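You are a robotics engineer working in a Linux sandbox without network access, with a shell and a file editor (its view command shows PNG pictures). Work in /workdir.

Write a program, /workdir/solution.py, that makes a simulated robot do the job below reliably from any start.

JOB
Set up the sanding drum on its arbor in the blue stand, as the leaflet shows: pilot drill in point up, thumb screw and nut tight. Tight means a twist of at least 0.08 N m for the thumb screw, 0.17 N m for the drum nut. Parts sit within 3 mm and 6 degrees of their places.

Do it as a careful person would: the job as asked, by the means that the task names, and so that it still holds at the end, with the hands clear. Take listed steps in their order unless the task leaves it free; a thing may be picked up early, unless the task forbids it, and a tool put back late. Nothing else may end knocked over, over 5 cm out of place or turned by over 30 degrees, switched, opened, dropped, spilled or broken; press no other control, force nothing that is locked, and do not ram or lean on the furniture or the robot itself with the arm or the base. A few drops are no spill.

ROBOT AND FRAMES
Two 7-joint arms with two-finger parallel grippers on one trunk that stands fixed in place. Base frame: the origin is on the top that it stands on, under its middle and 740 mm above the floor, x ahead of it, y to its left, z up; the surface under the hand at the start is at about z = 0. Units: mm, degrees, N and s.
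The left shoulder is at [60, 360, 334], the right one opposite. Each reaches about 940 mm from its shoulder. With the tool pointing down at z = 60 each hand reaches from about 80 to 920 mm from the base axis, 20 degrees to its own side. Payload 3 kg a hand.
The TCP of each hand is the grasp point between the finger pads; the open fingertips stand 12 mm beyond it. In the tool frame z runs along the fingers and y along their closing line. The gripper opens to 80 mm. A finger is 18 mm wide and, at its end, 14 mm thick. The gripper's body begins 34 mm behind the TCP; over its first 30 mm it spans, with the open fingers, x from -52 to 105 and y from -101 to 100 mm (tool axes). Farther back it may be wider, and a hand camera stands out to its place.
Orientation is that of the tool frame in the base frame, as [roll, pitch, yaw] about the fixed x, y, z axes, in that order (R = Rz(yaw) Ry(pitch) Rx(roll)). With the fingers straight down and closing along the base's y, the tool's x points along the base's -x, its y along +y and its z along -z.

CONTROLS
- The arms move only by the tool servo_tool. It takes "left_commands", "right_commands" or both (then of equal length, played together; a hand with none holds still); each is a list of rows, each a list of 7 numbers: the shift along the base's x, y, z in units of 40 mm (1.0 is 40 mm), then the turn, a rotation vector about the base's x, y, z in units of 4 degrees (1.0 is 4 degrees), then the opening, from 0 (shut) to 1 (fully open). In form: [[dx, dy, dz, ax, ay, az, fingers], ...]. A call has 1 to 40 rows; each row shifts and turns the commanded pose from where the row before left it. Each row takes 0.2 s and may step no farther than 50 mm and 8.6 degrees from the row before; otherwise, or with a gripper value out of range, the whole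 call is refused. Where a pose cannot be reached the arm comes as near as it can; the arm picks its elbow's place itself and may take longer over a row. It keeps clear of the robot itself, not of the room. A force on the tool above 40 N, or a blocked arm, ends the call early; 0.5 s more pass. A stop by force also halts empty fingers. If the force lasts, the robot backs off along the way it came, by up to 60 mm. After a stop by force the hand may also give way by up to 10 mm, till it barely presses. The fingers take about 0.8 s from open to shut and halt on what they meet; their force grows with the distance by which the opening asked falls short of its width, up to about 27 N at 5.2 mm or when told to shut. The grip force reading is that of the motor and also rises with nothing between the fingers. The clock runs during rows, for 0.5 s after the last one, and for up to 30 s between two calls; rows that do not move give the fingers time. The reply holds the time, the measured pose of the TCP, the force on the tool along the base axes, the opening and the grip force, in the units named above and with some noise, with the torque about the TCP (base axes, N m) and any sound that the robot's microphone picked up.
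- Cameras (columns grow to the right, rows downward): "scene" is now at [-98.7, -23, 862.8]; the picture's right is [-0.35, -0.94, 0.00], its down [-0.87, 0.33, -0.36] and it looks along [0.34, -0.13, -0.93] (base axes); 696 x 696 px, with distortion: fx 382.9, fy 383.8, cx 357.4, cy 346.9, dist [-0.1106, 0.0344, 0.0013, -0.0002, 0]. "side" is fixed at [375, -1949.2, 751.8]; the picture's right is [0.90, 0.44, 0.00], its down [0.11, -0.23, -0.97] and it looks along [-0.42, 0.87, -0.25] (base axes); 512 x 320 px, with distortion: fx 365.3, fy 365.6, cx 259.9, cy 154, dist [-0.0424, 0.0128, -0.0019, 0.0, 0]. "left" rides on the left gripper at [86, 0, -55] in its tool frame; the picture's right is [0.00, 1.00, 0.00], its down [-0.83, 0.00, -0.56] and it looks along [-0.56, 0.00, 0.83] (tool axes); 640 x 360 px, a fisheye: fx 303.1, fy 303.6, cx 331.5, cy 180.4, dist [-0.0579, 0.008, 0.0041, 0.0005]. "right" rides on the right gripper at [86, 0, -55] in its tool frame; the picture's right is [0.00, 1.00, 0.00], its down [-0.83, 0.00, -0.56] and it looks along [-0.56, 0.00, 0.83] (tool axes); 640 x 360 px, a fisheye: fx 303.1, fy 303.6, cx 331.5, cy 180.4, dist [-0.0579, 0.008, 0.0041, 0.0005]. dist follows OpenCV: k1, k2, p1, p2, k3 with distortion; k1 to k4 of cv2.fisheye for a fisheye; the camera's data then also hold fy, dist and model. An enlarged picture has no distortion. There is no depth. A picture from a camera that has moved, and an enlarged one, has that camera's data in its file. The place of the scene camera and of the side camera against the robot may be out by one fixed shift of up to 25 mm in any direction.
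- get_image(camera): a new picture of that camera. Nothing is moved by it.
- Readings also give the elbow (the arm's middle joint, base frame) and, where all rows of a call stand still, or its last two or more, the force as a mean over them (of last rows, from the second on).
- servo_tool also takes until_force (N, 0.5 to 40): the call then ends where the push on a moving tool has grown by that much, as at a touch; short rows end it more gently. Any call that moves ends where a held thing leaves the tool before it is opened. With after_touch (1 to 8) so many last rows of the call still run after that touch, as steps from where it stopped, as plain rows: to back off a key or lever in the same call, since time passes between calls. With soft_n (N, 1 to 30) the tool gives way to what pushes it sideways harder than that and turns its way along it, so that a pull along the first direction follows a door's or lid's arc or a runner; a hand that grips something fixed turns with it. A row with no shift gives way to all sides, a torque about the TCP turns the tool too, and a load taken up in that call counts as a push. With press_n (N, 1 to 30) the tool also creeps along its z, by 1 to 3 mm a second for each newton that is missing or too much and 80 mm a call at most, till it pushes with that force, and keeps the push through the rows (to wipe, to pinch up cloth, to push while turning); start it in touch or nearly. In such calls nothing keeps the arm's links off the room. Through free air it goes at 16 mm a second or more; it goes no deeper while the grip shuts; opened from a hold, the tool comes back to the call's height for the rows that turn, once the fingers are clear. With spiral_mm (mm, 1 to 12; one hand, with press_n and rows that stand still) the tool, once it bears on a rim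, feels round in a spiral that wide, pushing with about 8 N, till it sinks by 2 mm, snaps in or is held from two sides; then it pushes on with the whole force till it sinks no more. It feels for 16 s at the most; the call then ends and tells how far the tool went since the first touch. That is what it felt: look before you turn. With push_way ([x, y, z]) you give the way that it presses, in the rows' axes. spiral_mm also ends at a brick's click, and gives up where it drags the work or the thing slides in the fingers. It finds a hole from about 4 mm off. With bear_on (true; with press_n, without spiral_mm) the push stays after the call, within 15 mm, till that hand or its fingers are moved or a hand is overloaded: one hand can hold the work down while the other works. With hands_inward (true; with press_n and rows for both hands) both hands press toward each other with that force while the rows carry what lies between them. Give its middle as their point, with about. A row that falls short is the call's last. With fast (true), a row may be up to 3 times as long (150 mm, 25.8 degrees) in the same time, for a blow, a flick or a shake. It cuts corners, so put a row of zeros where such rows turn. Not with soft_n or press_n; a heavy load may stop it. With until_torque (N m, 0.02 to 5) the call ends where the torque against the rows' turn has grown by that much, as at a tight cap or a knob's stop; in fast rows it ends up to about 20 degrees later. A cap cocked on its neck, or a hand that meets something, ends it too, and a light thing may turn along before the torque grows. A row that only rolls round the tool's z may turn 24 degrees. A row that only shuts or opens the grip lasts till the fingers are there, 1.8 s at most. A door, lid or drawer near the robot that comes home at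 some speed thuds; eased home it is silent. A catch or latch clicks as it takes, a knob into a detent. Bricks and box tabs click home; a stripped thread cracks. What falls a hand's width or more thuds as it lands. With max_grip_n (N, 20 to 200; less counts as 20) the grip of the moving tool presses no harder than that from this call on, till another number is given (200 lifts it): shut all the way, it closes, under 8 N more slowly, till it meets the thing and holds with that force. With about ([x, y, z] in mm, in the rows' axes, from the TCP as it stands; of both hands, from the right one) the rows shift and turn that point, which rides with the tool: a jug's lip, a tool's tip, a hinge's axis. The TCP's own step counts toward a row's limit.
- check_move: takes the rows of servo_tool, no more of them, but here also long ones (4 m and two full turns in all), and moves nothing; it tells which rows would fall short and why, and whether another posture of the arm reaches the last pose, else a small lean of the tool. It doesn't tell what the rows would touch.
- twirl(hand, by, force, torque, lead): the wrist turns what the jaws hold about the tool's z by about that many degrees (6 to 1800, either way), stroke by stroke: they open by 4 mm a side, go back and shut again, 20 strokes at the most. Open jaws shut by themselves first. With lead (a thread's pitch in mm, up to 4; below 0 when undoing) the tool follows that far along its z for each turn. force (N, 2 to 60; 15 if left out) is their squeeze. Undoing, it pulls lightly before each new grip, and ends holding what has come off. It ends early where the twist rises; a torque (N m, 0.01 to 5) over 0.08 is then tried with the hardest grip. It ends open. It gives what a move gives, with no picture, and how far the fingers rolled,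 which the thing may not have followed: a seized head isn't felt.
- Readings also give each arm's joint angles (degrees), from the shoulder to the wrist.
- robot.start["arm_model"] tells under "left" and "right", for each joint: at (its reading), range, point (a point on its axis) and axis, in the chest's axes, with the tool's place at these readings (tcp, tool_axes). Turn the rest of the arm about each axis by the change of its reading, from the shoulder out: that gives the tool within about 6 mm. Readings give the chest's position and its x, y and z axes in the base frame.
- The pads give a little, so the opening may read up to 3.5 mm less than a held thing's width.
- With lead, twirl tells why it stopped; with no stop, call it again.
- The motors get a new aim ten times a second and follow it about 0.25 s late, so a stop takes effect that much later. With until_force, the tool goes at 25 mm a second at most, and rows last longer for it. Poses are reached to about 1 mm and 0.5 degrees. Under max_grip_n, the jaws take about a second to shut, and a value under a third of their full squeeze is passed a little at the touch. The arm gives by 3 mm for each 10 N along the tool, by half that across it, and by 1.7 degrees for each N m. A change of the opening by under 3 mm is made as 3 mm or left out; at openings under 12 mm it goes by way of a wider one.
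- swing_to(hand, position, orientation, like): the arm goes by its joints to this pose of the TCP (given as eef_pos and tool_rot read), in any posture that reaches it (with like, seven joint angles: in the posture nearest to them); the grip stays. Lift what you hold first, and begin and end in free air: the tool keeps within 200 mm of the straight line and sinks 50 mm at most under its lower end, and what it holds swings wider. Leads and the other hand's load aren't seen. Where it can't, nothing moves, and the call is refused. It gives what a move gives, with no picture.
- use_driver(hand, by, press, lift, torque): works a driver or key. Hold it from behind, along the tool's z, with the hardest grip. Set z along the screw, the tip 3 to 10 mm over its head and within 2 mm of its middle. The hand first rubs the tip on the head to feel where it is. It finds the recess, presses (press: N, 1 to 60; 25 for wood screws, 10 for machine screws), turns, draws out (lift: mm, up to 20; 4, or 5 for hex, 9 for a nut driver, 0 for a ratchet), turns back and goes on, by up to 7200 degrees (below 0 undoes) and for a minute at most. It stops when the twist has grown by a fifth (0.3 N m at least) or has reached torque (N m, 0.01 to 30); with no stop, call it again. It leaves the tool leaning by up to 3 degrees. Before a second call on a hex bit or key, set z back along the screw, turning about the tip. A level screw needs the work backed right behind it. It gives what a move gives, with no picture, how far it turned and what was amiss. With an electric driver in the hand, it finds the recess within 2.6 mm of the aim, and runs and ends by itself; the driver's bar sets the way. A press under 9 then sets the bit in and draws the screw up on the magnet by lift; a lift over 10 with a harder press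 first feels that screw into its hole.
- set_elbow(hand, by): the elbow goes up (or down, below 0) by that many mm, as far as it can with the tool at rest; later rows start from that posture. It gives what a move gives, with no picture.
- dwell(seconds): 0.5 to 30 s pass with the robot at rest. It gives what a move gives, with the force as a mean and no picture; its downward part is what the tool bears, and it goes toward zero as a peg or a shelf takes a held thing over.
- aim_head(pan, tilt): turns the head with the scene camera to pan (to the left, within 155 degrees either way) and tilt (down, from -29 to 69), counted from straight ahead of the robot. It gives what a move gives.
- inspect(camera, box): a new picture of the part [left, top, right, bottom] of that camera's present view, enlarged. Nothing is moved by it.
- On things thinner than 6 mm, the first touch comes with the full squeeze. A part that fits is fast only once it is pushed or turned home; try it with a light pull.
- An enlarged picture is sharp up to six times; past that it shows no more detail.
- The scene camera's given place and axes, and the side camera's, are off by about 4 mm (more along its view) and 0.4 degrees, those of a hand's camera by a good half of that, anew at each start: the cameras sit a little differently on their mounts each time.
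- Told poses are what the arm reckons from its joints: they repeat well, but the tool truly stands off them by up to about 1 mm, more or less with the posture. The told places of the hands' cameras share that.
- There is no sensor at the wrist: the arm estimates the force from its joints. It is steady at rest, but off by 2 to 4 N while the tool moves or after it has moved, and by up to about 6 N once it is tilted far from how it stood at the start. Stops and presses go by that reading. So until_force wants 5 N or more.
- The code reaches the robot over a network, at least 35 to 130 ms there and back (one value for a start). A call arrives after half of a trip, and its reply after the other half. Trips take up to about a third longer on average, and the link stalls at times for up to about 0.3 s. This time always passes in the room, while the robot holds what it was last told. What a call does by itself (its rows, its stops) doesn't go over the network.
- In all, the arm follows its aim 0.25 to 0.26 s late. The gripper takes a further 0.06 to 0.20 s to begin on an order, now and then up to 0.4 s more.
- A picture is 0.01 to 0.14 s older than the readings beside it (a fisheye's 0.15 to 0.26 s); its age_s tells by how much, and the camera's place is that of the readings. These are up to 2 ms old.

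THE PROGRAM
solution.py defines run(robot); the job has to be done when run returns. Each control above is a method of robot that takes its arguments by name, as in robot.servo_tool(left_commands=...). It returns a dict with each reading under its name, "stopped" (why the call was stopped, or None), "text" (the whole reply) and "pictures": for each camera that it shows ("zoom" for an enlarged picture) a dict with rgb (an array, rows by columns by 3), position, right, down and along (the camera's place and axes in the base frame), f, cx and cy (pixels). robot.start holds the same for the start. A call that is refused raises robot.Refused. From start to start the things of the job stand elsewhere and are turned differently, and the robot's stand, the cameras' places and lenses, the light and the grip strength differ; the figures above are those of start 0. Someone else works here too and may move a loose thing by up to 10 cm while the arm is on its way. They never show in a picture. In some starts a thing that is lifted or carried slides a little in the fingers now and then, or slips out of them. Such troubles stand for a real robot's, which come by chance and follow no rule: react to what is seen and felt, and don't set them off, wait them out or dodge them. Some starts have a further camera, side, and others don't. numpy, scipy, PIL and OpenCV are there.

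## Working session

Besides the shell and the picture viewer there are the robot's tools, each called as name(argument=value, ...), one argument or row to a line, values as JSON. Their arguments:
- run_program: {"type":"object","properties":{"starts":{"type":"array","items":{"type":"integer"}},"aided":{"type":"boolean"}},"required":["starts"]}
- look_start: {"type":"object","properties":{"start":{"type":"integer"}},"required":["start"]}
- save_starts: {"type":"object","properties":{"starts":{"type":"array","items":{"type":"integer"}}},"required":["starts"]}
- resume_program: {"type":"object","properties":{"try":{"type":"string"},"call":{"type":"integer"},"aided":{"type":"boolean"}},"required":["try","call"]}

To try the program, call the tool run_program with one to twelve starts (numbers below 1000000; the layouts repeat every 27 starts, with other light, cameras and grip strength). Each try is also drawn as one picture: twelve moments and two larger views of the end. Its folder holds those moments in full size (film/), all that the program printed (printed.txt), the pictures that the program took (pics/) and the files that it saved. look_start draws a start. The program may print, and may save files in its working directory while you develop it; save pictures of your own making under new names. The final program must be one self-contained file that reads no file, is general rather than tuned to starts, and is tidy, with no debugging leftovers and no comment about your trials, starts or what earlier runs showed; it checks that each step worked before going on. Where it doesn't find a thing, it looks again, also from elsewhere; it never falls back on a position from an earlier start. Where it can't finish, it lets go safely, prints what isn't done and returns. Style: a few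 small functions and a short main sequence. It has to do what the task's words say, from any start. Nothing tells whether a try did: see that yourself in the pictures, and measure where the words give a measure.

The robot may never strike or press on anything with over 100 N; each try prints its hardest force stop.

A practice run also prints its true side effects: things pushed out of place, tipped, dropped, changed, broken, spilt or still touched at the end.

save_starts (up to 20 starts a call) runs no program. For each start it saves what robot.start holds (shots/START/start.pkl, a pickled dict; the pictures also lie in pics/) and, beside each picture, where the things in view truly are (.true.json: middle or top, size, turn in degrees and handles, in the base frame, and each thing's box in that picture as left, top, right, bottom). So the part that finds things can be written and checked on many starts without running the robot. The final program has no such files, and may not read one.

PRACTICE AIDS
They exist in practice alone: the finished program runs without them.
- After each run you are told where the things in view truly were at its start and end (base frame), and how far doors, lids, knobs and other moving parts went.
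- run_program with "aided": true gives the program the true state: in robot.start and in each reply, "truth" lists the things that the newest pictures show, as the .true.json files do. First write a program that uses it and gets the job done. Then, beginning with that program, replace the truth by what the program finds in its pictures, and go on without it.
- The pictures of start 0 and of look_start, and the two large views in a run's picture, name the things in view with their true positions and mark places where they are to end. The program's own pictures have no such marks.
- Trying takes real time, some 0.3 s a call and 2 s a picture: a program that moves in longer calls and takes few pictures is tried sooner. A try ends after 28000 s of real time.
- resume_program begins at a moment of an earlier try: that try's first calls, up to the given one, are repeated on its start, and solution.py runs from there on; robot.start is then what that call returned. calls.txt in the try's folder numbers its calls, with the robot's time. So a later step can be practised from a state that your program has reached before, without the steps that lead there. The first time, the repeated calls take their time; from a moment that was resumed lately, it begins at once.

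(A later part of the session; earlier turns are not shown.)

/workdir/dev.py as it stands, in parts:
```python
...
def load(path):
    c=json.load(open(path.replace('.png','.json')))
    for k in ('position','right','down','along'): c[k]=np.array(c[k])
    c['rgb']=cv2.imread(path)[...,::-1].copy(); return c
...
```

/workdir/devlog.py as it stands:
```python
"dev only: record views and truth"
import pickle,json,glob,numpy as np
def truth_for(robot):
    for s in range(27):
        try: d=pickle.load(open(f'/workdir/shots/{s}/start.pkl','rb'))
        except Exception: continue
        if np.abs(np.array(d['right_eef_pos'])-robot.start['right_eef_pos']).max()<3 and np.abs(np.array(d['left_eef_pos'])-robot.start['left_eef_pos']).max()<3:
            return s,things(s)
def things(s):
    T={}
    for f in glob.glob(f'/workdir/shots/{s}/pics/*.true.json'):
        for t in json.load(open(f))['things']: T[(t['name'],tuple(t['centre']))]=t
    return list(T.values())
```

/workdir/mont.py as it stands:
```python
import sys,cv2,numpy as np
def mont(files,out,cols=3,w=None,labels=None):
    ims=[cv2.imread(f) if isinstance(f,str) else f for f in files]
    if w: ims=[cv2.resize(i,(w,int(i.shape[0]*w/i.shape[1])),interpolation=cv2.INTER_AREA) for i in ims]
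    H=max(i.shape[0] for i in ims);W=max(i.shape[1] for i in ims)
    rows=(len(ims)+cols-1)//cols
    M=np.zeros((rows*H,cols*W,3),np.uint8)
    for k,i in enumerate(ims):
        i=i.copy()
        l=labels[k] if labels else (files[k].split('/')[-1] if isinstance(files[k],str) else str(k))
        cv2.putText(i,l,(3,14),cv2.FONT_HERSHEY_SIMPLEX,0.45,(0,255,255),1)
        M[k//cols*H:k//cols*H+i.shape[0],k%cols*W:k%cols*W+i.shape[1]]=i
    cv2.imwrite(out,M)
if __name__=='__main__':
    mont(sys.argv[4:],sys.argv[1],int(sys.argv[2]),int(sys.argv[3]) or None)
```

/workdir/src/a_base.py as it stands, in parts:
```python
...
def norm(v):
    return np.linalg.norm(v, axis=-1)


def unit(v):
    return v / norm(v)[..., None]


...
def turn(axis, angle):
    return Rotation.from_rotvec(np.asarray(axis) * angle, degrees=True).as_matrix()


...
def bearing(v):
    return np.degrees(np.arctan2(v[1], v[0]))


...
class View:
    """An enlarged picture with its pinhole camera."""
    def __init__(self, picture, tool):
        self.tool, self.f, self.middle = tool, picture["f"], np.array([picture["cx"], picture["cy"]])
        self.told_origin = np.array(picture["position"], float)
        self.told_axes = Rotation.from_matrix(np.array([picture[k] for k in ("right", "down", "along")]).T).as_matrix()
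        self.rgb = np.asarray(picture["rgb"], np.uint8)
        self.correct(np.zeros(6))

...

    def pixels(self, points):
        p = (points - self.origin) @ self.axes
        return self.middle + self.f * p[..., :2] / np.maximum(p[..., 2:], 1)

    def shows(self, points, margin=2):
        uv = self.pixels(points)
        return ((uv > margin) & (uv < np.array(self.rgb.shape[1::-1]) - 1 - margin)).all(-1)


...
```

View /workdir/v/a.png

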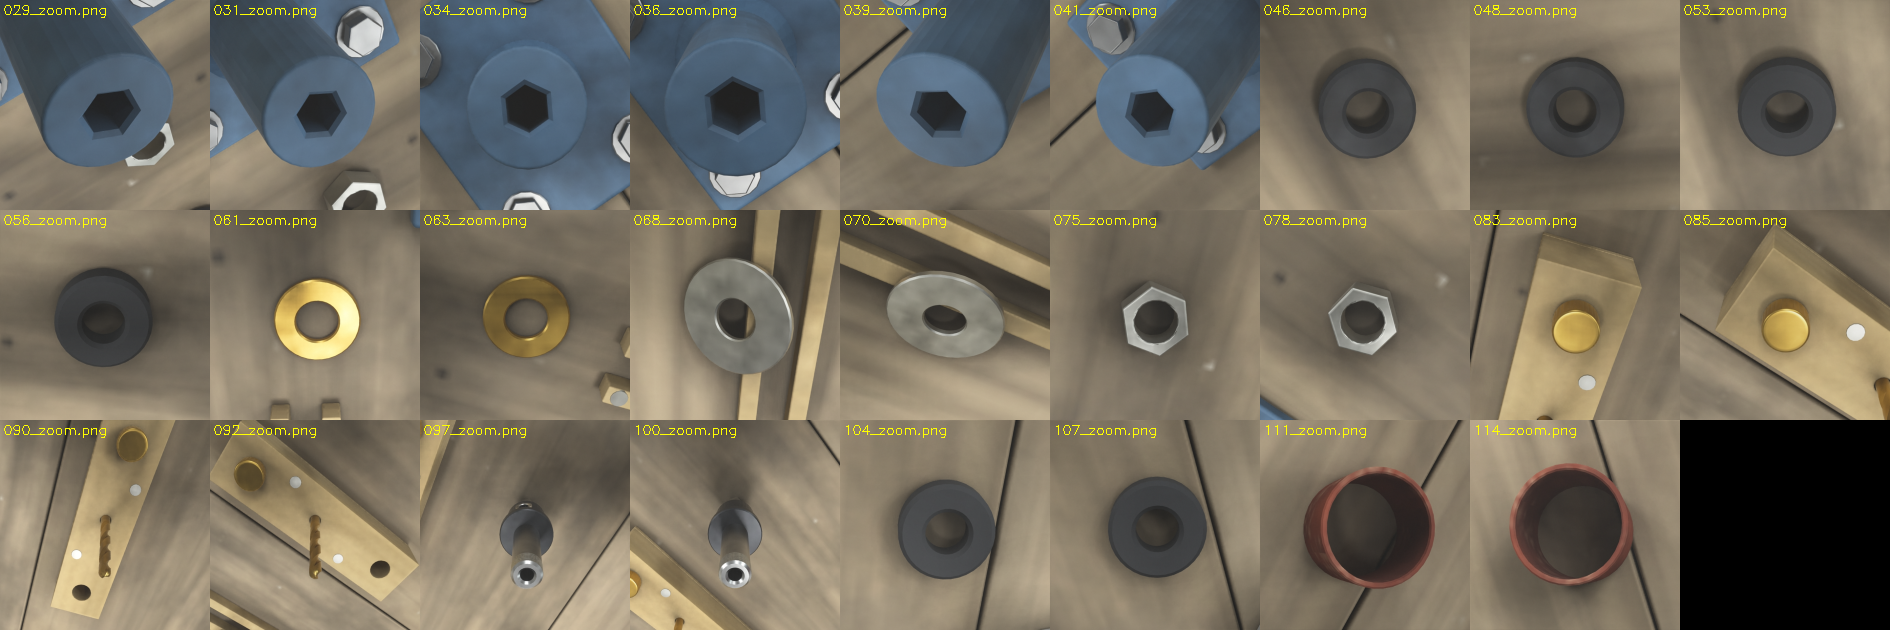

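run_program(
  starts=[1,3,4,6,8,11,14,15],
)

```text
start 1: the program ran to its end; ended at 125 s after 95 calls; force stops 0; side effects: none; picture: runs/018_start1/film.png
truly, at the start (base frame, mm): sanding arbor middle [444.0, 91.0, 55.0], turned 80.0 degrees; pilot drill middle [255.0, 110.0, 59.0], turned 90.0 degrees; wide washer middle [380.0, 202.0, 9.0], turned 95.0 degrees; rubber ring middle [181.0, -17.0, 6.0], turned 174.0 degrees; rubber ring middle [186.0, -200.0, 6.0], turned -121.0 degrees; rubber ring middle [435.0, -35.0, 6.0], turned 171.0 degrees; sanding sleeve middle [423.0, -224.0, 18.0], turned 160.0 degrees; brass washer middle [322.0, 44.0, 2.0], turned 156.0 degrees; thumb screw middle [255.0, 60.0, 34.0], turned 90.0 degrees; drum nut middle [396.0, -111.0, 6.0], turned 156.0 degrees; leaflet middle [586.0, -78.0, 133.0], turned -91.0 degrees; spur plate middle [392.0, 340.0, 14.0], turned -90.0 degrees; inner plate middle [305.0, 340.0, 14.0], turned -90.0 degrees
truly, at the end (base frame, mm): sanding arbor middle [444.0, 91.0, 55.0], turned 80.0 degrees; pilot drill middle [255.0, 110.0, 59.0], turned 90.0 degrees; wide washer middle [380.0, 202.0, 9.0], turned 95.0 degrees; rubber ring middle [181.0, -17.0, 6.0], turned 174.0 degrees; rubber ring middle [186.0, -200.0, 6.0], turned -121.0 degrees; rubber ring middle [435.0, -35.0, 6.0], turned 171.0 degrees; sanding sleeve middle [423.0, -224.0, 18.0], turned 160.0 degrees; brass washer middle [322.0, 44.0, 2.0], turned 156.0 degrees; thumb screw middle [255.0, 60.0, 34.0], turned 90.0 degrees; drum nut middle [396.0, -111.0, 6.0], turned 156.0 degrees; inner plate middle [230.0, 340.0, 14.0], turned -90.0 degrees; pin link middle [215.0, 810.0, 29.0], turned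 -90.0 degrees; inner plate middle [305.0, 340.0, 14.0], turned -90.0 degrees; leaflet middle [586.0, -78.0, 133.0], turned -91.0 degrees; chain roller middle [200.0, 671.0, 13.0], turned 90.0 degrees; bush link middle [305.0, 810.0, 17.0], turned -90.0 degrees
[] real 2062 188

start 3: the program ran to its end; ended at 125 s after 95 calls; force stops 0; side effects: none; picture: runs/018_start3/film.png
truly, at the start (base frame, mm): sanding arbor middle [303.0, -436.0, 55.0], turned 99.0 degrees; pilot drill middle [305.0, -140.0, 59.0], turned 90.0 degrees; wide washer middle [545.0, -146.0, 2.0], turned 60.0 degrees; rubber ring middle [422.0, -465.0, 6.0], turned -88.0 degrees; rubber ring middle [214.0, -298.0, 6.0], turned -104.0 degrees; rubber ring middle [95.0, -528.0, 6.0], turned -144.0 degrees; sanding sleeve middle [455.0, -605.0, 18.0], turned -102.0 degrees; brass washer middle [398.0, -41.0, 2.0], turned 73.0 degrees; thumb screw middle [305.0, -190.0, 34.0], turned 90.0 degrees; drum nut middle [295.0, -546.0, 6.0], turned 2.0 degrees; leaflet middle [624.0, -456.0, 133.0], turned -95.0 degrees; spur plate middle [442.0, 90.0, 14.0], turned -90.0 degrees; inner plate middle [355.0, 90.0, 14.0], turned -90.0 degrees; lock collar middle [465.0, 217.0, 6.0], turned 90.0 degrees; inner plate middle [280.0, 90.0, 14.0], turned -90.0 degrees
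truly, at the end (base frame, mm): sanding arbor middle [303.0, -436.0, 55.0], turned 99.0 degrees; pilot drill middle [305.0, -140.0, 59.0], turned 90.0 degrees; wide washer middle [545.0, -146.0, 2.0], turned 60.0 degrees; rubber ring middle [422.0, -465.0, 6.0], turned -88.0 degrees; rubber ring middle [214.0, -298.0, 6.0], turned -104.0 degrees; rubber ring middle [95.0, -528.0, 6.0], turned -144.0 degrees; sanding sleeve middle [455.0, -605.0, 18.0], turned -102.0 degrees; brass washer middle [398.0, -41.0, 2.0], turned 73.0 degrees; thumb screw middle [305.0, -190.0, 34.0], turned 90.0 degrees; drum nut middle [295.0, -546.0, 6.0], turned 2.0 degrees; spur plate middle [442.0, 90.0, 14.0], turned -90.0 degrees; inner plate middle [355.0, 90.0, 14.0], turned -90.0 degrees; inner plate middle [280.0, 90.0, 14.0], turned -90.0 degrees; lock collar middle [465.0, 217.0, 6.0], turned 90.0 degrees; chain roller middle [250.0, 229.0, 13.0], turned 90.0 degrees; lock collar middle [465.0, 275.0, 6.0], turned 90.0 degrees
[] real 2091 178

start 4: the program ran to its end; ended at 122 s after 95 calls; force stops 1, the hardest at 40 N; side effects: none; picture: runs/018_start4/film.png
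truly, at the start (base frame, mm): sanding arbor middle [158.0, 140.0, 55.0], turned 63.0 degrees; pilot drill middle [255.0, 110.0, 59.0], turned 90.0 degrees; wide washer middle [324.0, 99.0, 2.0], turned 89.0 degrees; rubber ring middle [370.0, -307.0, 6.0], turned 147.0 degrees; rubber ring middle [115.0, -177.0, 6.0], turned 72.0 degrees; rubber ring middle [226.0, -194.0, 6.0], turned -153.0 degrees; sanding sleeve middle [376.0, -212.0, 18.0], turned -102.0 degrees; brass washer middle [301.0, -41.0, 13.0], turned -76.0 degrees; thumb screw middle [255.0, 60.0, 34.0], turned 90.0 degrees; drum nut middle [385.0, -79.0, 6.0], turned 100.0 degrees; leaflet middle [531.0, -102.0, 133.0], turned -89.0 degrees
truly, at the end (base frame, mm): sanding arbor middle [158.0, 140.0, 55.0], turned 63.0 degrees; pilot drill middle [255.0, 110.0, 59.0], turned 90.0 degrees; wide washer middle [324.0, 99.0, 2.0], turned 89.0 degrees; rubber ring middle [370.0, -307.0, 6.0], turned 147.0 degrees; rubber ring middle [115.0, -177.0, 6.0], turned 72.0 degrees; rubber ring middle [226.0, -194.0, 6.0], turned -153.0 degrees; sanding sleeve middle [376.0, -212.0, 18.0], turned -102.0 degrees; brass washer middle [301.0, -41.0, 13.0], turned -76.0 degrees; thumb screw middle [255.0, 60.0, 34.0], turned 90.0 degrees; drum nut middle [385.0, -79.0, 6.0], turned 100.0 degrees; inner plate middle [230.0, 340.0, 14.0], turned -90.0 degrees; inner plate middle [305.0, 340.0, 14.0], turned -90.0 degrees; spur plate middle [392.0, 340.0, 14.0], turned -90.0 degrees; chain roller middle [200.0, 479.0, 13.0], turned 90.0 degrees; leaflet middle [531.0, -102.0, 133.0], turned -89.0 degrees
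[] real 2091 177

start 6: the program ran to its end; ended at 126 s after 95 calls; force stops 0; side effects: none; picture: runs/018_start6/film.png
truly, at the start (base frame, mm): sanding arbor middle [324.0, -356.0, 63.0], turned 166.0 degrees; pilot drill middle [305.0, -140.0, 59.0], turned 90.0 degrees; wide washer middle [368.0, -65.0, 2.0], turned 89.0 degrees; rubber ring middle [80.0, -507.0, 6.0], turned 99.0 degrees; rubber ring middle [385.0, -434.0, 6.0], turned 17.0 degrees; rubber ring middle [249.0, -467.0, 6.0], turned 114.0 degrees; sanding sleeve middle [233.0, -287.0, 18.0], turned 82.0 degrees; brass washer middle [462.0, -257.0, 2.0], turned -25.0 degrees; thumb screw middle [305.0, -190.0, 34.0], turned 90.0 degrees; drum nut middle [426.0, -511.0, 6.0], turned -46.0 degrees; leaflet middle [626.0, -338.0, 133.0], turned -92.0 degrees; spur plate middle [442.0, 90.0, 14.0], turned -90.0 degrees; inner plate middle [355.0, 90.0, 14.0], turned -90.0 degrees; lock collar middle [465.0, 217.0, 6.0], turned 90.0 degrees; inner plate middle [280.0, 90.0, 14.0], turned -90.0 degrees
truly, at the end (base frame, mm): sanding arbor middle [324.0, -356.0, 63.0], turned 166.0 degrees; pilot drill middle [305.0, -140.0, 59.0], turned 90.0 degrees; wide washer middle [368.0, -65.0, 2.0], turned 89.0 degrees; rubber ring middle [80.0, -507.0, 6.0], turned 99.0 degrees; rubber ring middle [385.0, -434.0, 6.0], turned 17.0 degrees; rubber ring middle [249.0, -467.0, 6.0], turned 114.0 degrees; sanding sleeve middle [233.0, -287.0, 18.0], turned 82.0 degrees; brass washer middle [462.0, -257.0, 2.0], turned -25.0 degrees; thumb screw middle [305.0, -190.0, 34.0], turned 90.0 degrees; drum nut middle [426.0, -511.0, 6.0], turned -46.0 degrees; inner plate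 middle [355.0, 90.0, 14.0], turned -90.0 degrees; spur plate middle [442.0, 90.0, 14.0], turned -90.0 degrees; inner plate middle [280.0, 90.0, 14.0], turned -90.0 degrees; lock collar middle [465.0, 217.0, 6.0], turned 90.0 degrees; chain roller middle [250.0, 229.0, 13.0], turned 90.0 degrees; leaflet middle [626.0, -338.0, 133.0], turned -92.0 degrees
[] real 2064 186

start 8: the program ran to its end; ended at 126 s after 95 calls; force stops 0; side effects: none; picture: runs/018_start8/film.png
truly, at the start (base frame, mm): sanding arbor middle [624.0, 168.0, 55.0], turned 149.0 degrees; pilot drill middle [305.0, 110.0, 59.0], turned 90.0 degrees; wide washer middle [499.0, 157.0, 2.0], turned 71.0 degrees; rubber ring middle [419.0, -241.0, 6.0], turned -155.0 degrees; rubber ring middle [183.0, -83.0, 6.0], turned -107.0 degrees; rubber ring middle [333.0, -197.0, 6.0], turned -164.0 degrees; sanding sleeve middle [404.0, -354.0, 18.0], turned 84.0 degrees; brass washer middle [408.0, -261.0, 10.0], turned -75.0 degrees; thumb screw middle [305.0, 60.0, 34.0], turned 90.0 degrees; drum nut middle [464.0, -88.0, 6.0], turned 15.0 degrees; leaflet middle [640.0, -106.0, 133.0], turned -92.0 degrees; spur plate middle [442.0, 340.0, 14.0], turned -90.0 degrees; inner plate middle [355.0, 340.0, 14.0], turned -90.0 degrees; inner plate middle [280.0, 340.0, 14.0], turned -90.0 degrees; lock collar middle [465.0, 467.0, 6.0], turned 90.0 degrees
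truly, at the end (base frame, mm): sanding arbor middle [624.0, 168.0, 55.0], turned 149.0 degrees; pilot drill middle [305.0, 110.0, 59.0], turned 90.0 degrees; wide washer middle [499.0, 157.0, 2.0], turned 71.0 degrees; rubber ring middle [419.0, -241.0, 6.0], turned -155.0 degrees; rubber ring middle [183.0, -83.0, 6.0], turned -107.0 degrees; rubber ring middle [333.0, -197.0, 6.0], turned -164.0 degrees; sanding sleeve middle [404.0, -354.0, 18.0], turned 84.0 degrees; brass washer middle [408.0, -261.0, 10.0], turned -75.0 degrees; thumb screw middle [305.0, 60.0, 34.0], turned 90.0 degrees; drum nut middle [464.0, -88.0, 6.0], turned 15.0 degrees; chain roller middle [250.0, 671.0, 13.0], turned 90.0 degrees; inner plate middle [280.0, 340.0, 14.0], turned -90.0 degrees; leaflet middle [633.0, -122.0, 133.0], turned -91.0 degrees; chain roller middle [250.0, 607.0, 13.0], turned 90.0 degrees
[] real 2094 179

start 11: the program ran to its end; ended at 118 s after 95 calls; force stops 0; side effects: none; picture: runs/018_start11/film.png
truly, at the start (base frame, mm): sanding arbor middle [169.0, -107.0, 55.0], turned 148.0 degrees; pilot drill middle [255.0, -190.0, 59.0], turned 90.0 degrees; wide washer middle [334.0, -173.0, 2.0], turned 113.0 degrees; rubber ring middle [344.0, -551.0, 6.0], turned 159.0 degrees; rubber ring middle [397.0, -460.0, 6.0], turned -18.0 degrees; rubber ring middle [227.0, -535.0, 6.0], turned -143.0 degrees; sanding sleeve middle [174.0, -627.0, 18.0], turned 73.0 degrees; brass washer middle [408.0, -466.0, 14.0], turned 40.0 degrees; thumb screw middle [255.0, -240.0, 34.0], turned 90.0 degrees; drum nut middle [305.0, -489.0, 6.0], turned -69.0 degrees; leaflet middle [582.0, -421.0, 133.0], turned -88.0 degrees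; spur plate middle [392.0, 40.0, 14.0], turned -90.0 degrees; inner plate middle [305.0, 40.0, 14.0], turned -90.0 degrees; lock collar middle [415.0, 167.0, 6.0], turned 90.0 degrees; leaflet middle [589.0, 275.0, 133.0], turned -90.0 degrees; lock collar middle [415.0, 225.0, 6.0], turned 90.0 degrees
truly, at the end (base frame, mm): sanding arbor middle [169.0, -107.0, 55.0], turned 148.0 degrees; pilot drill middle [255.0, -190.0, 59.0], turned 90.0 degrees; wide washer middle [334.0, -173.0, 2.0], turned 113.0 degrees; rubber ring middle [344.0, -551.0, 6.0], turned 159.0 degrees; rubber ring middle [397.0, -460.0, 6.0], turned -18.0 degrees; rubber ring middle [227.0, -535.0, 6.0], turned -143.0 degrees; sanding sleeve middle [174.0, -627.0, 18.0], turned 73.0 degrees; brass washer middle [408.0, -466.0, 14.0], turned 40.0 degrees; thumb screw middle [255.0, -240.0, 34.0], turned 90.0 degrees; drum nut middle [305.0, -489.0, 6.0], turned -69.0 degrees; inner plate middle [230.0, 40.0, 14.0], turned -90.0 degrees; leaflet middle [589.0, 275.0, 133.0], turned -90.0 degrees; inner plate middle [305.0, 40.0, 14.0], turned -90.0 degrees; spur plate middle [392.0, 40.0, 14.0], turned -90.0 degrees; chain roller middle [200.0, 179.0, 13.0], turned 90.0 degrees; lock collar middle [415.0, 167.0, 6.0], turned 90.0 degrees
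[] real 2062 185

start 14: the program ran to its end; ended at 126 s after 95 calls; force stops 0; side effects: none; picture: runs/018_start14/film.png
truly, at the start (base frame, mm): sanding arbor middle [154.0, 114.0, 55.0], turned -36.0 degrees; pilot drill middle [255.0, 110.0, 59.0], turned 90.0 degrees; wide washer middle [466.0, 123.0, 2.0], turned 87.0 degrees; rubber ring middle [172.0, -294.0, 6.0], turned -23.0 degrees; rubber ring middle [250.0, -232.0, 6.0], turned 26.0 degrees; rubber ring middle [308.0, -303.0, 6.0], turned -135.0 degrees; sanding sleeve middle [153.0, -72.0, 18.0], turned 130.0 degrees; brass washer middle [340.0, -147.0, 6.0], turned 81.0 degrees; thumb screw middle [255.0, 60.0, 34.0], turned 90.0 degrees; drum nut middle [178.0, -220.0, 6.0], turned 134.0 degrees; leaflet middle [549.0, -148.0, 133.0], turned -80.0 degrees; spur plate middle [392.0, 340.0, 14.0], turned -90.0 degrees; inner plate middle [305.0, 340.0, 14.0], turned -90.0 degrees; lock collar middle [415.0, 467.0, 6.0], turned 90.0 degrees
truly, at the end (base frame, mm): sanding arbor middle [154.0, 114.0, 55.0], turned -36.0 degrees; pilot drill middle [255.0, 110.0, 59.0], turned 90.0 degrees; wide washer middle [466.0, 123.0, 2.0], turned 87.0 degrees; rubber ring middle [172.0, -294.0, 6.0], turned -23.0 degrees; rubber ring middle [250.0, -232.0, 6.0], turned 26.0 degrees; rubber ring middle [308.0, -303.0, 6.0], turned -135.0 degrees; sanding sleeve middle [153.0, -72.0, 18.0], turned 130.0 degrees; brass washer middle [340.0, -147.0, 6.0], turned 81.0 degrees; thumb screw middle [255.0, 60.0, 34.0], turned 90.0 degrees; drum nut middle [178.0, -220.0, 6.0], turned 134.0 degrees; inner plate middle [230.0, 340.0, 14.0], turned -90.0 degrees; inner plate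 middle [305.0, 340.0, 14.0], turned -90.0 degrees; spur plate middle [392.0, 340.0, 14.0], turned -90.0 degrees; pin link middle [215.0, 810.0, 29.0], turned -90.0 degrees; chain roller middle [200.0, 671.0, 13.0], turned 90.0 degrees; chain roller middle [200.0, 479.0, 13.0], turned 90.0 degrees
[] real 2062 189

start 15: the program ran to its end; ended at 125 s after 95 calls; force stops 0; side effects: none; picture: runs/018_start15/film.png
truly, at the start (base frame, mm): sanding arbor middle [440.0, -114.0, 55.0], turned 4.0 degrees; pilot drill middle [305.0, 60.0, 59.0], turned 90.0 degrees; wide washer middle [433.0, 110.0, 14.0], turned 86.0 degrees; rubber ring middle [427.0, -400.0, 6.0], turned 105.0 degrees; rubber ring middle [283.0, -331.0, 6.0], turned -159.0 degrees; rubber ring middle [503.0, 58.0, 6.0], turned 172.0 degrees; sanding sleeve middle [264.0, -252.0, 18.0], turned -153.0 degrees; brass washer middle [397.0, -277.0, 2.0], turned -59.0 degrees; thumb screw middle [305.0, 10.0, 34.0], turned 90.0 degrees; drum nut middle [313.0, -57.0, 6.0], turned 110.0 degrees; leaflet middle [643.0, -164.0, 133.0], turned -88.0 degrees; spur plate middle [442.0, 290.0, 14.0], turned -90.0 degrees
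truly, at the end (base frame, mm): sanding arbor middle [440.0, -114.0, 55.0], turned 4.0 degrees; pilot drill middle [305.0, 60.0, 59.0], turned 90.0 degrees; wide washer middle [433.0, 110.0, 14.0], turned 86.0 degrees; rubber ring middle [427.0, -400.0, 6.0], turned 105.0 degrees; rubber ring middle [283.0, -331.0, 6.0], turned -159.0 degrees; rubber ring middle [503.0, 58.0, 6.0], turned 172.0 degrees; sanding sleeve middle [264.0, -252.0, 18.0], turned -153.0 degrees; brass washer middle [397.0, -277.0, 2.0], turned -59.0 degrees; thumb screw middle [305.0, 10.0, 34.0], turned 90.0 degrees; drum nut middle [313.0, -57.0, 6.0], turned 110.0 degrees; inner plate middle [280.0, 290.0, 14.0], turned -90.0 degrees; inner plate middle [355.0, 290.0, 14.0], turned -90.0 degrees; spur plate middle [442.0, 290.0, 14.0], turned -90.0 degrees; pin link middle [265.0, 760.0, 29.0], turned -90.0 degrees; leaflet middle [643.0, -164.0, 133.0], turned -88.0 degrees; chain roller middle [250.0, 429.0, 13.0], turned 90.0 degrees
[] real 2092 176
```

```bash
ls -la /workdir/data
```

```text
total 145896
drwxr-xr-x  2 agent agent     4096 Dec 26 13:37 .
drwxr-xr-x 10 agent agent     4096 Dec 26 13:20 ..
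-rw-r--r--  1 agent agent 15161226 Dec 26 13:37 d1_1.pkl
-rw-r--r--  1 agent agent 15371589 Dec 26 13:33 d1_10.pkl
-rw-r--r--  1 agent agent 20654801 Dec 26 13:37 d1_11.pkl
-rw-r--r--  1 agent agent 16751807 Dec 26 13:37 d1_14.pkl
-rw-r--r--  1 agent agent 14469577 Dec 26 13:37 d1_15.pkl
-rw-r--r--  1 agent agent 16288586 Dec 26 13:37 d1_3.pkl
-rw-r--r--  1 agent agent 15505004 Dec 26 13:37 d1_4.pkl
-rw-r--r--  1 agent agent 16520718 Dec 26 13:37 d1_6.pkl
-rw-r--r--  1 agent agent 18650976 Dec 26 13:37 d1_8.pkl
```

```bash
cd /workdir; head -14 runs/018_start4/calls.txt; grep -n -i "stop\|force" runs/018_start4/calls.txt | head; python3 - <<'EOF'
import pickle
D=pickle.load(open('/workdir/data/d1_4.pkl','rb'))
print([v['p'].round().tolist() for v in D['survey'][::2]])
EOF
```

```text
1 1.1 s dwell
2 1.2 s get_image
3 2.4 s swing_to
4 3.2 s servo_tool
5 6.6 s servo_tool
6 6.7 s inspect
7 6.8 s inspect
8 8.8 s servo_tool
9 8.9 s inspect
10 9.1 s inspect
11 10.9 s servo_tool
12 11.0 s inspect
13 11.1 s inspect
14 13.1 s servo_tool
[[330.0, -701.0, 330.0], [330.0, -541.0, 330.0], [330.0, -381.0, 330.0], [330.0, -221.0, 330.0], [330.0, -61.0, 330.0], [330.0, 98.0, 330.0]]
```

View /workdir/runs/018_start4/film.png

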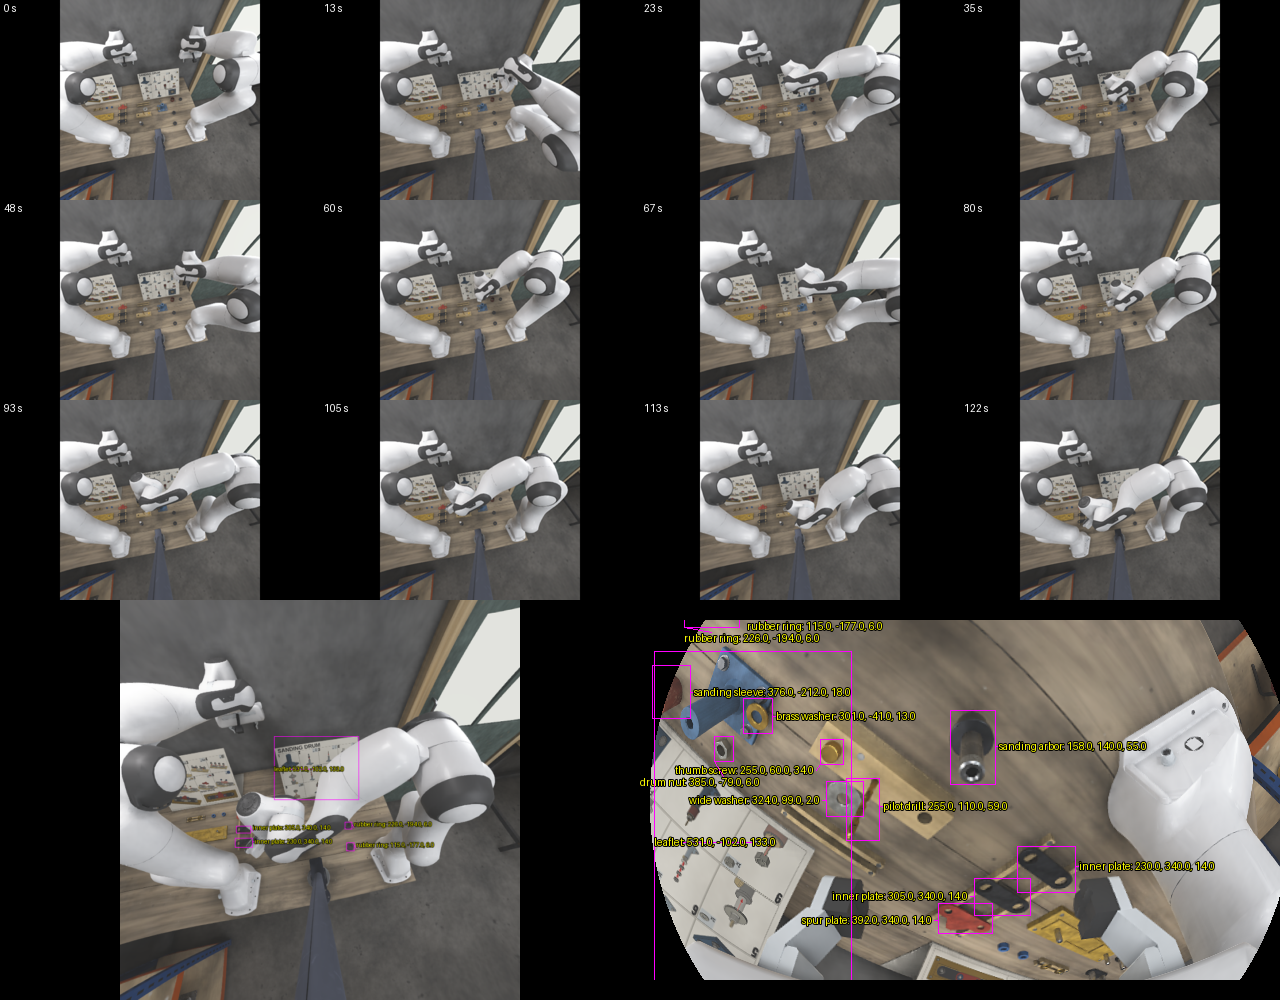

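```bash
cd /workdir
cat > off.py <<'EOF'
"dev only: load recorded views"
import sys; sys.path.insert(0,'/workdir'); sys.path.insert(0,'/workdir/src')
import pickle,cv2,numpy as np,importlib,time
from mont import mont
import devlog
np.set_printoptions(precision=2,suppress=True,linewidth=200)
def build():
    import glob
    src='\n\n'.join(open(f).read().rstrip('\n')+'\n' for f in sorted(glob.glob('/workdir/src/[a-z]_*.py')))
    open('/workdir/sol.py','w').write(src)
if __name__=='__main__' or sys.argv[0].endswith('.py') and 'robot_link' not in sys.argv[0]: build()
from sol import *
def mk(d):
    a=d['told_axes']
    v=View(dict(f=d['f'],cx=d['middle'][0],cy=d['middle'][1],position=d['told_origin'],right=a[:,0],down=a[:,1],along=a[:,2],rgb=cv2.imdecode(d['rgb'],1)),d['tool'])
    for k in ('name','P','p','tag'):
        if k in d: setattr(v,k,d[k])
    return v
def load(s,pre='d1'):
    D=pickle.load(open(f'/workdir/data/{pre}_{s}.pkl','rb'))
    for k in ('survey','cal','close'):
        if k in D: D[k]=[mk(d) for d in D[k]]
    D['T']=devlog.things(s); return D
STARTS=[1,3,4,6,8,10,11,14,15]
def bgr(v): return np.ascontiguousarray(v.rgb[...,::-1])
EOF
cat > /tmp/t1.py <<'EOF'
import sys; sys.path.insert(0,'/workdir')
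from off import *
ims=[]
for s,names in ((3,('rubber ring','drum nut','sanding sleeve','brass washer')),(15,('wide washer','thumb screw','sanding arbor','pilot drill'))):
    D=load(s)
    for n in names:
        v=[v for v in D['close'] if v.name==n][0]; im=bgr(v)
        im=im[80:560,80:560] if n not in('sanding arbor','pilot drill') else im[140:620,80:560]
        ims.append((255*(im/255.)**0.8).astype(np.uint8))
mont(ims,'/workdir/v/a.png',4)
EOF
python3 /tmp/t1.py
```

```text
(no output)
```

View /workdir/v/a.png

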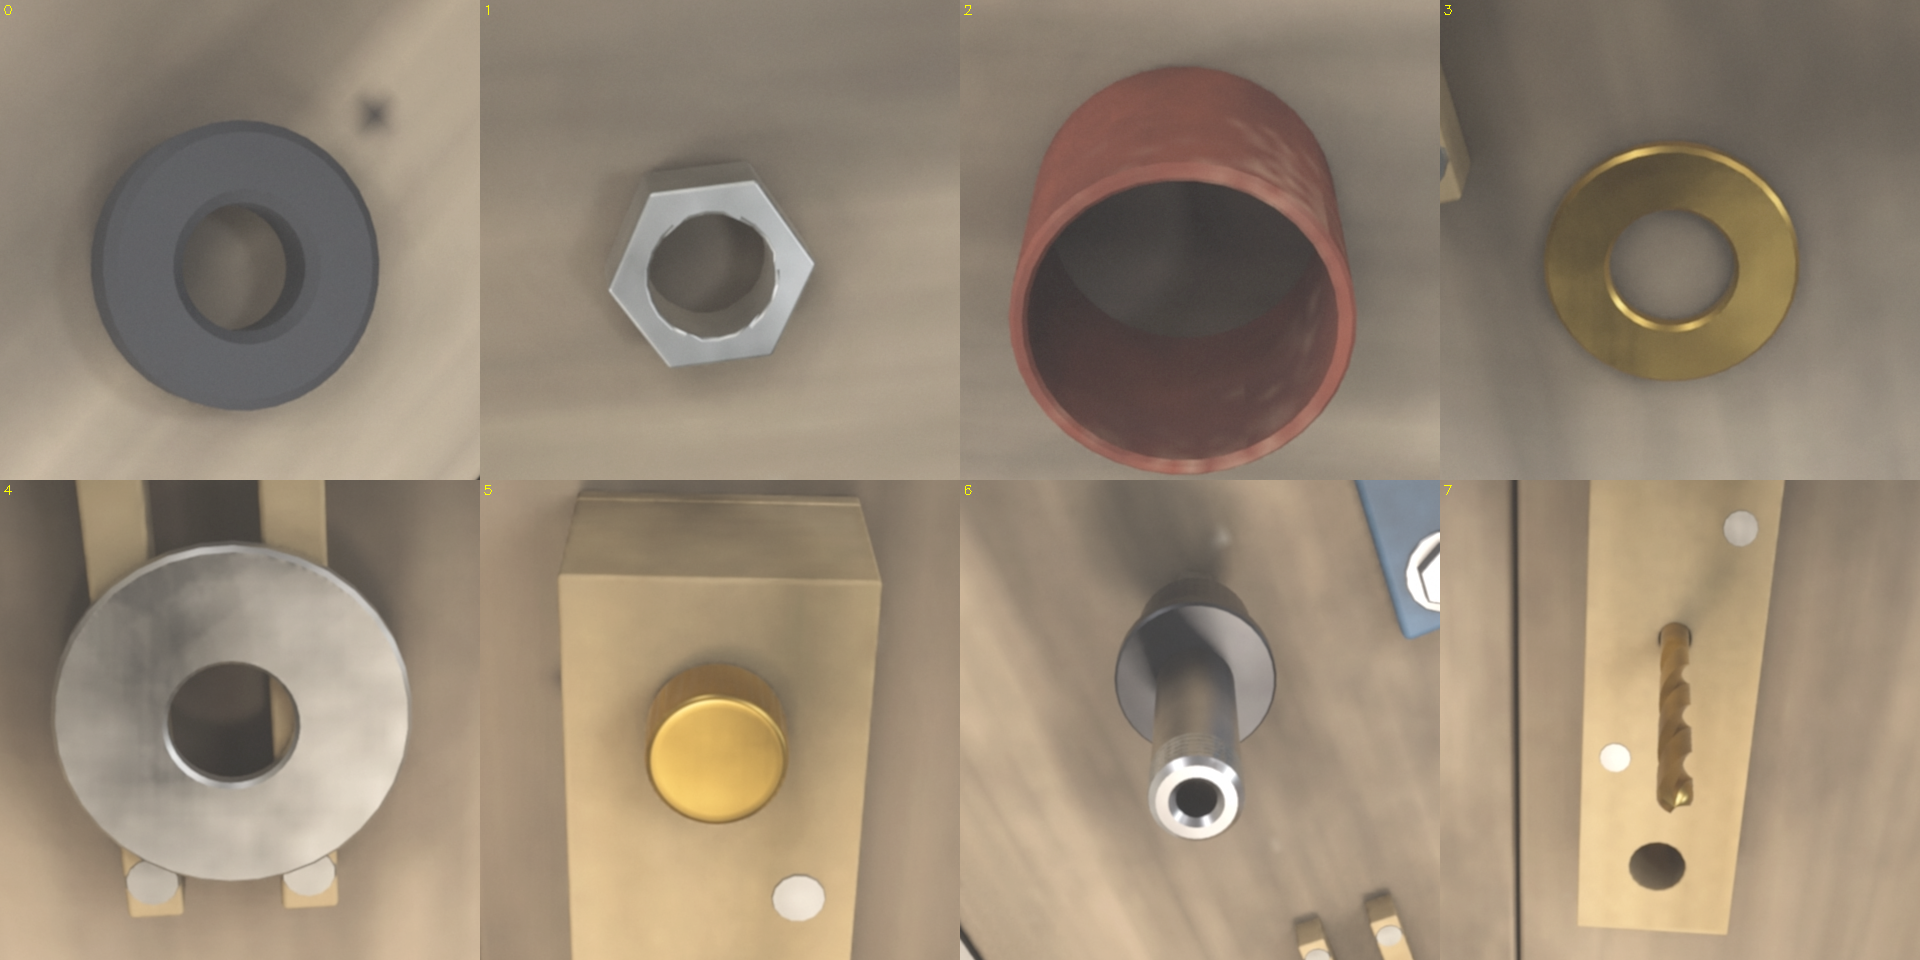

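```bash
cd /workdir; cat > src/b_shapes.py <<'EOF'
# ---------------------------------------------------------------- shapes, and fitting them to pictures

@dataclass(eq=False)
class Shape:
    """A stack of tubes (bore radius, outer radius, bottom, top) along z; the radii named in hexagons are flats."""
    name: str
    tubes: list
    hexagons: tuple = ()

    def __post_init__(self):
        self.tubes = np.array(self.tubes, float)
        self.radius, self.height = self.tubes[:, 1].max(), self.tubes[:, 3].max()

    def rim(self, radius, z, spacing):
        count = 6 * max(2, int(radius / spacing))
        angle = (np.arange(count) + 0.5) * 2 * np.pi / count + np.pi / 6
        normal = np.round(angle * 3 / np.pi) * np.pi / 3 if radius in self.hexagons else angle
        reach = radius / np.cos(angle - normal)
        return np.c_[reach * np.cos(angle), reach * np.sin(angle), 0 * angle + z, -np.sin(normal), np.cos(normal), 0 * angle]

    def outline(self, eye, spacing=2.0):
        """Points and directions of the edges that an eye sees, all in the shape's own frame."""
        edges = []
        for bore, outer, bottom, top in self.tubes:
            edges += [self.rim(r, z, spacing) for r in (bore, outer) if r for z in (bottom, top)]
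            if outer not in self.hexagons and norm(eye[:2]) > 2 * outer:
                for side in (-1, 1):
                    angle = np.arctan2(eye[1], eye[0]) + side * np.arccos(outer / norm(eye[:2]))
                    heights = np.arange(bottom + spacing, top, spacing / unit(eye * [1, 1, 0]).dot(unit(eye)))
                    edges += [[[outer * np.cos(angle), outer * np.sin(angle), z, 0, 0, 1]] for z in heights]
        edges = np.concatenate(edges)
        ray = edges[:, None, :3] + unit(eye - edges[:, None, :3]) * np.geomspace(0.5, 90, 26)[:, None]
        r, z = norm(ray[..., :2])[..., None], ray[..., 2:]
        bore, outer, bottom, top = self.tubes.T
        bore = np.where(bore > 0, bore * np.where(np.isin(bore, self.hexagons), 1.16, 1.003), -1)
        hidden = ((r > bore) & (r < outer - 0.03) & (z > bottom) & (z < top)).any((1, 2))
        return edges[~hidden, :3], edges[~hidden, 3:]


STAND = Shape("stand", [(5.8, 17.3, 50, 80.8), (7, 17.3, 80.8, 82)], hexagons=(5.8, 7))
ARBOR = Shape("arbor", [(0, 5.5, 0, 27), (0, 13, 27, 53), (0, 16.5, 53, 58.5), (3.3, 7.9, 58.5, 108.5), (4.7, 6.4, 108.5, 110)],
              hexagons=(5.5,))
DRILL = Shape("pilot drill", [(0, 3, 0, 108)])
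SCREW = Shape("thumb screw", [(0, 3, 0, 12), (0, 9, 12, 24)])
WIDE_WASHER = Shape("wide washer", [(8.4, 23.5, 0, 3)])
RING = Shape("rubber ring", [(8.3, 19, 1.5, 10.5), (9.8, 17.5, 10.5, 12)])
SLEEVE = Shape("sanding sleeve", [(19.5, 21.4, 0, 36)])
BRASS_WASHER = Shape("brass washer", [(8.4, 17, 0, 3)])
NUT = Shape("drum nut", [(8.2, 12, 0, 11)], hexagons=(12,))


@dataclass(eq=False)
class Thing:
    """A shape with the middle of its bottom at p and its axes R; match tells how well its outline was seen."""
    shape: Shape
    p: np.ndarray
    R: np.ndarray = field(default_factory=lambda: np.eye(3))
    match: float = 0.0

    def at(self, height):
        return self.p + height * self.R[:, 2]

    @property
    def tilt(self):
        return np.degrees(np.arccos(np.clip(self.R[2, 2], -1, 1)))


def edge_field(rgb, power):
    """Each pixel's edge direction as a doubled angle; power 1 makes all clear edges count alike."""
    lab = cv2.GaussianBlur(cv2.cvtColor(rgb.astype(np.float32) / 255, cv2.COLOR_RGB2Lab), (0, 0), 1.1) * np.float32([1, 1.5, 1.5])
    gx, gy = cv2.Sobel(lab, -1, 1, 0) / 8, cv2.Sobel(lab, -1, 0, 1) / 8
    energy = (gx * gx + gy * gy).sum(-1)
    floor = np.float32(max(6 * np.median(energy), 0.15))
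    return np.dstack([(gx * gx - gy * gy).sum(-1), 2 * (gx * gy).sum(-1)]) / ((energy + floor) ** np.float32(power))[..., None]


def agreement(thing, view, blur, power):
    """A function that rates shifts and turns of a thing by how well its outline then lies on the view's edges."""
    scale = view.f / max((thing.at(thing.shape.height) - view.origin) @ view.axes[:, 2], 30)
    points, along = thing.shape.outline((view.origin - thing.p) @ thing.R)
    points, along = (points - thing.shape.height * Z) @ thing.R.T, along @ thing.R.T
    top = thing.at(thing.shape.height)
    seen = view.shows(top + points)
    points, along = points[seen], along[seen]
    du, dv = unit(view.pixels(top + points + 0.1 * along) - view.pixels(top + points)).T
    weights = np.float32([dv * dv - du * du, -2 * du * dv]).T
    edges = view.edges(blur * scale, power)

    def rate(changes):
        if not len(points):
            return np.zeros(len(changes))
        turns = Rotation.from_rotvec(changes[:, 3:], degrees=True).as_matrix()
        uv = view.pixels(top + changes[:, None, :3] + points @ turns.transpose(0, 2, 1)).astype(np.float32)
        return (cv2.remap(edges, uv, None, cv2.INTER_LINEAR) * weights).sum((1, 2))
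    return rate, len(points)


def fit(thing, views, spread, blurs=(1.2, 0.5, 0.2)):
    """The pose nearby at which the outline agrees best with the views; spread gives the doubt in x, y, z and their turns."""
    random = np.random.default_rng(0)
    cov, height = np.diag(np.square(spread)).astype(float), thing.shape.height
    for stage, blur in enumerate(blurs):
        rates = [agreement(thing, view, blur, 0.75 if stage else 1)[0] for view in views]
        mean = np.zeros(6)
        for count in (200 if stage else 600, 200, 200, 200):
            changes = random.multivariate_normal(mean, cov, count)
            best = changes[np.argsort(-sum(rate(changes) for rate in rates))[:20]]
            mean, cov = best.mean(0), 1.3 * np.cov(best.T) + 0.08 * cov
        R = turn(mean[3:], 1) @ thing.R
        thing = Thing(thing.shape, thing.at(height) + mean[:3] - height * R[:, 2], R)
        cov = 4 * cov + 0.002 * np.diag(np.square(spread))
    thing.match = match(thing, views)
    return thing


def match(thing, views, blur=0.2):
    rated = [agreement(thing, view, blur, 1) for view in views]
    return sum(rate(np.zeros((1, 6)))[0] for rate, _ in rated) / max(sum(count for _, count in rated), 20)
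EOF
python3 - <<'EOF'
s=open('/workdir/src/a_base.py').read()
s=s.replace('''        self.rgb = np.asarray(picture["rgb"], np.uint8)
''','''        self.rgb, self.fields = np.asarray(picture["rgb"], np.uint8), {}
''')
s=s.replace('''    def pixels(self, points):''','''    def edges(self, blur, power):
        if power not in self.fields:
            self.fields[power] = edge_field(self.rgb, power)
        return cv2.GaussianBlur(self.fields[power], (0, 0), max(blur, 0.3))

    def pixels(self, points):''')
open('/workdir/src/a_base.py','w').write(s)
EOF
cat >> off.py <<'EOF'
def draw(v,things,size=None,zoom=1,gamma=0.8):
    im=(255*(bgr(v)/255.)**gamma).astype(np.uint8)
    if zoom!=1: im=cv2.resize(im,None,fx=zoom,fy=zoom,interpolation=cv2.INTER_CUBIC)
    for t in things:
        P,_=t.shape.outline((v.origin-t.p)@t.R)
        for u in (v.pixels(t.p+P@t.R.T)+.5)*zoom-.5: cv2.circle(im,(int(round(u[0]*16)),int(round(u[1]*16))),16,(0,255,0),-1,cv2.LINE_AA,4)
    if size:
        t=things[0]; u=v.pixels(t.at(t.shape.height*.7))*zoom; im=cv2.getRectSubPix(im,(size,size),(float(u[0]),float(u[1])))
    return im
def tr(D,name): return [np.array(t['centre'],float) for t in D['T'] if t['name']==name]
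EOF
cat > /tmp/t2.py <<'EOF'
import sys; sys.path.insert(0,'/workdir')
from off import *
for s in (3,10):
    D=load(s); S=tr(D,'pilot drill')[0]*[1,1,0]+[50,-195,0]; ims=[]
    for v in D['cal']:
        t0=time.time(); t=fit(Thing(STAND,S,turn(Z,-90)),[v],[3,3,3,0,0,3])
        print(s,t.p-S,(t.p-S)@v.tool,bearing(t.R[:,0]).round(1),round(t.match,2),round(time.time()-t0,2)); ims.append(draw(v,[t]))
mont(ims,'/workdir/v/a.png',3)
EOF
python3 /tmp/t2.py
```

```text
3 [-1.13  4.59 -2.47] [-4.59 -0.95  2.55] -88.9 0.41 0.26
3 [-2.07  4.71 -5.21] [-4.74 -1.07  5.48] -90.8 0.54 0.14
3 [ 1.8  -1.41 -6.56] [-3.85 -1.52  5.58] -90.9 0.52 0.13
3 [ 2.54 -1.33 -3.34] [-3.41 -1.54  2.33] -89.5 0.47 0.14
3 [-3.87 -4.56 -1.93] [-4.75 -2.54  3.24] -89.5 0.48 0.13
3 [-4.3  -4.35 -3.52] [-4.48 -2.44  4.87] -87.7 0.6 0.14
10 [ 0.69 -0.52  4.39] [ 0.57  1.66 -4.11] -91.2 0.5 0.13
10 [-0.13 -1.4   1.44] [ 0.4   1.74 -0.93] -89.5 0.54 0.13
10 [-1.37 -1.22  1.54] [ 2.21  0.41 -0.83] -89.7 0.56 0.11
10 [-0.47 -1.    5.08] [ 2.77 -0.2  -4.4 ] -88.8 0.5 0.13
10 [-1.08  0.1   4.14] [ 0.6  -2.07 -3.7 ] -89.0 0.61 0.14
10 [-1.13 -0.76  1.48] [ 0.18 -1.76 -0.96] -89.1 0.62 0.13
```

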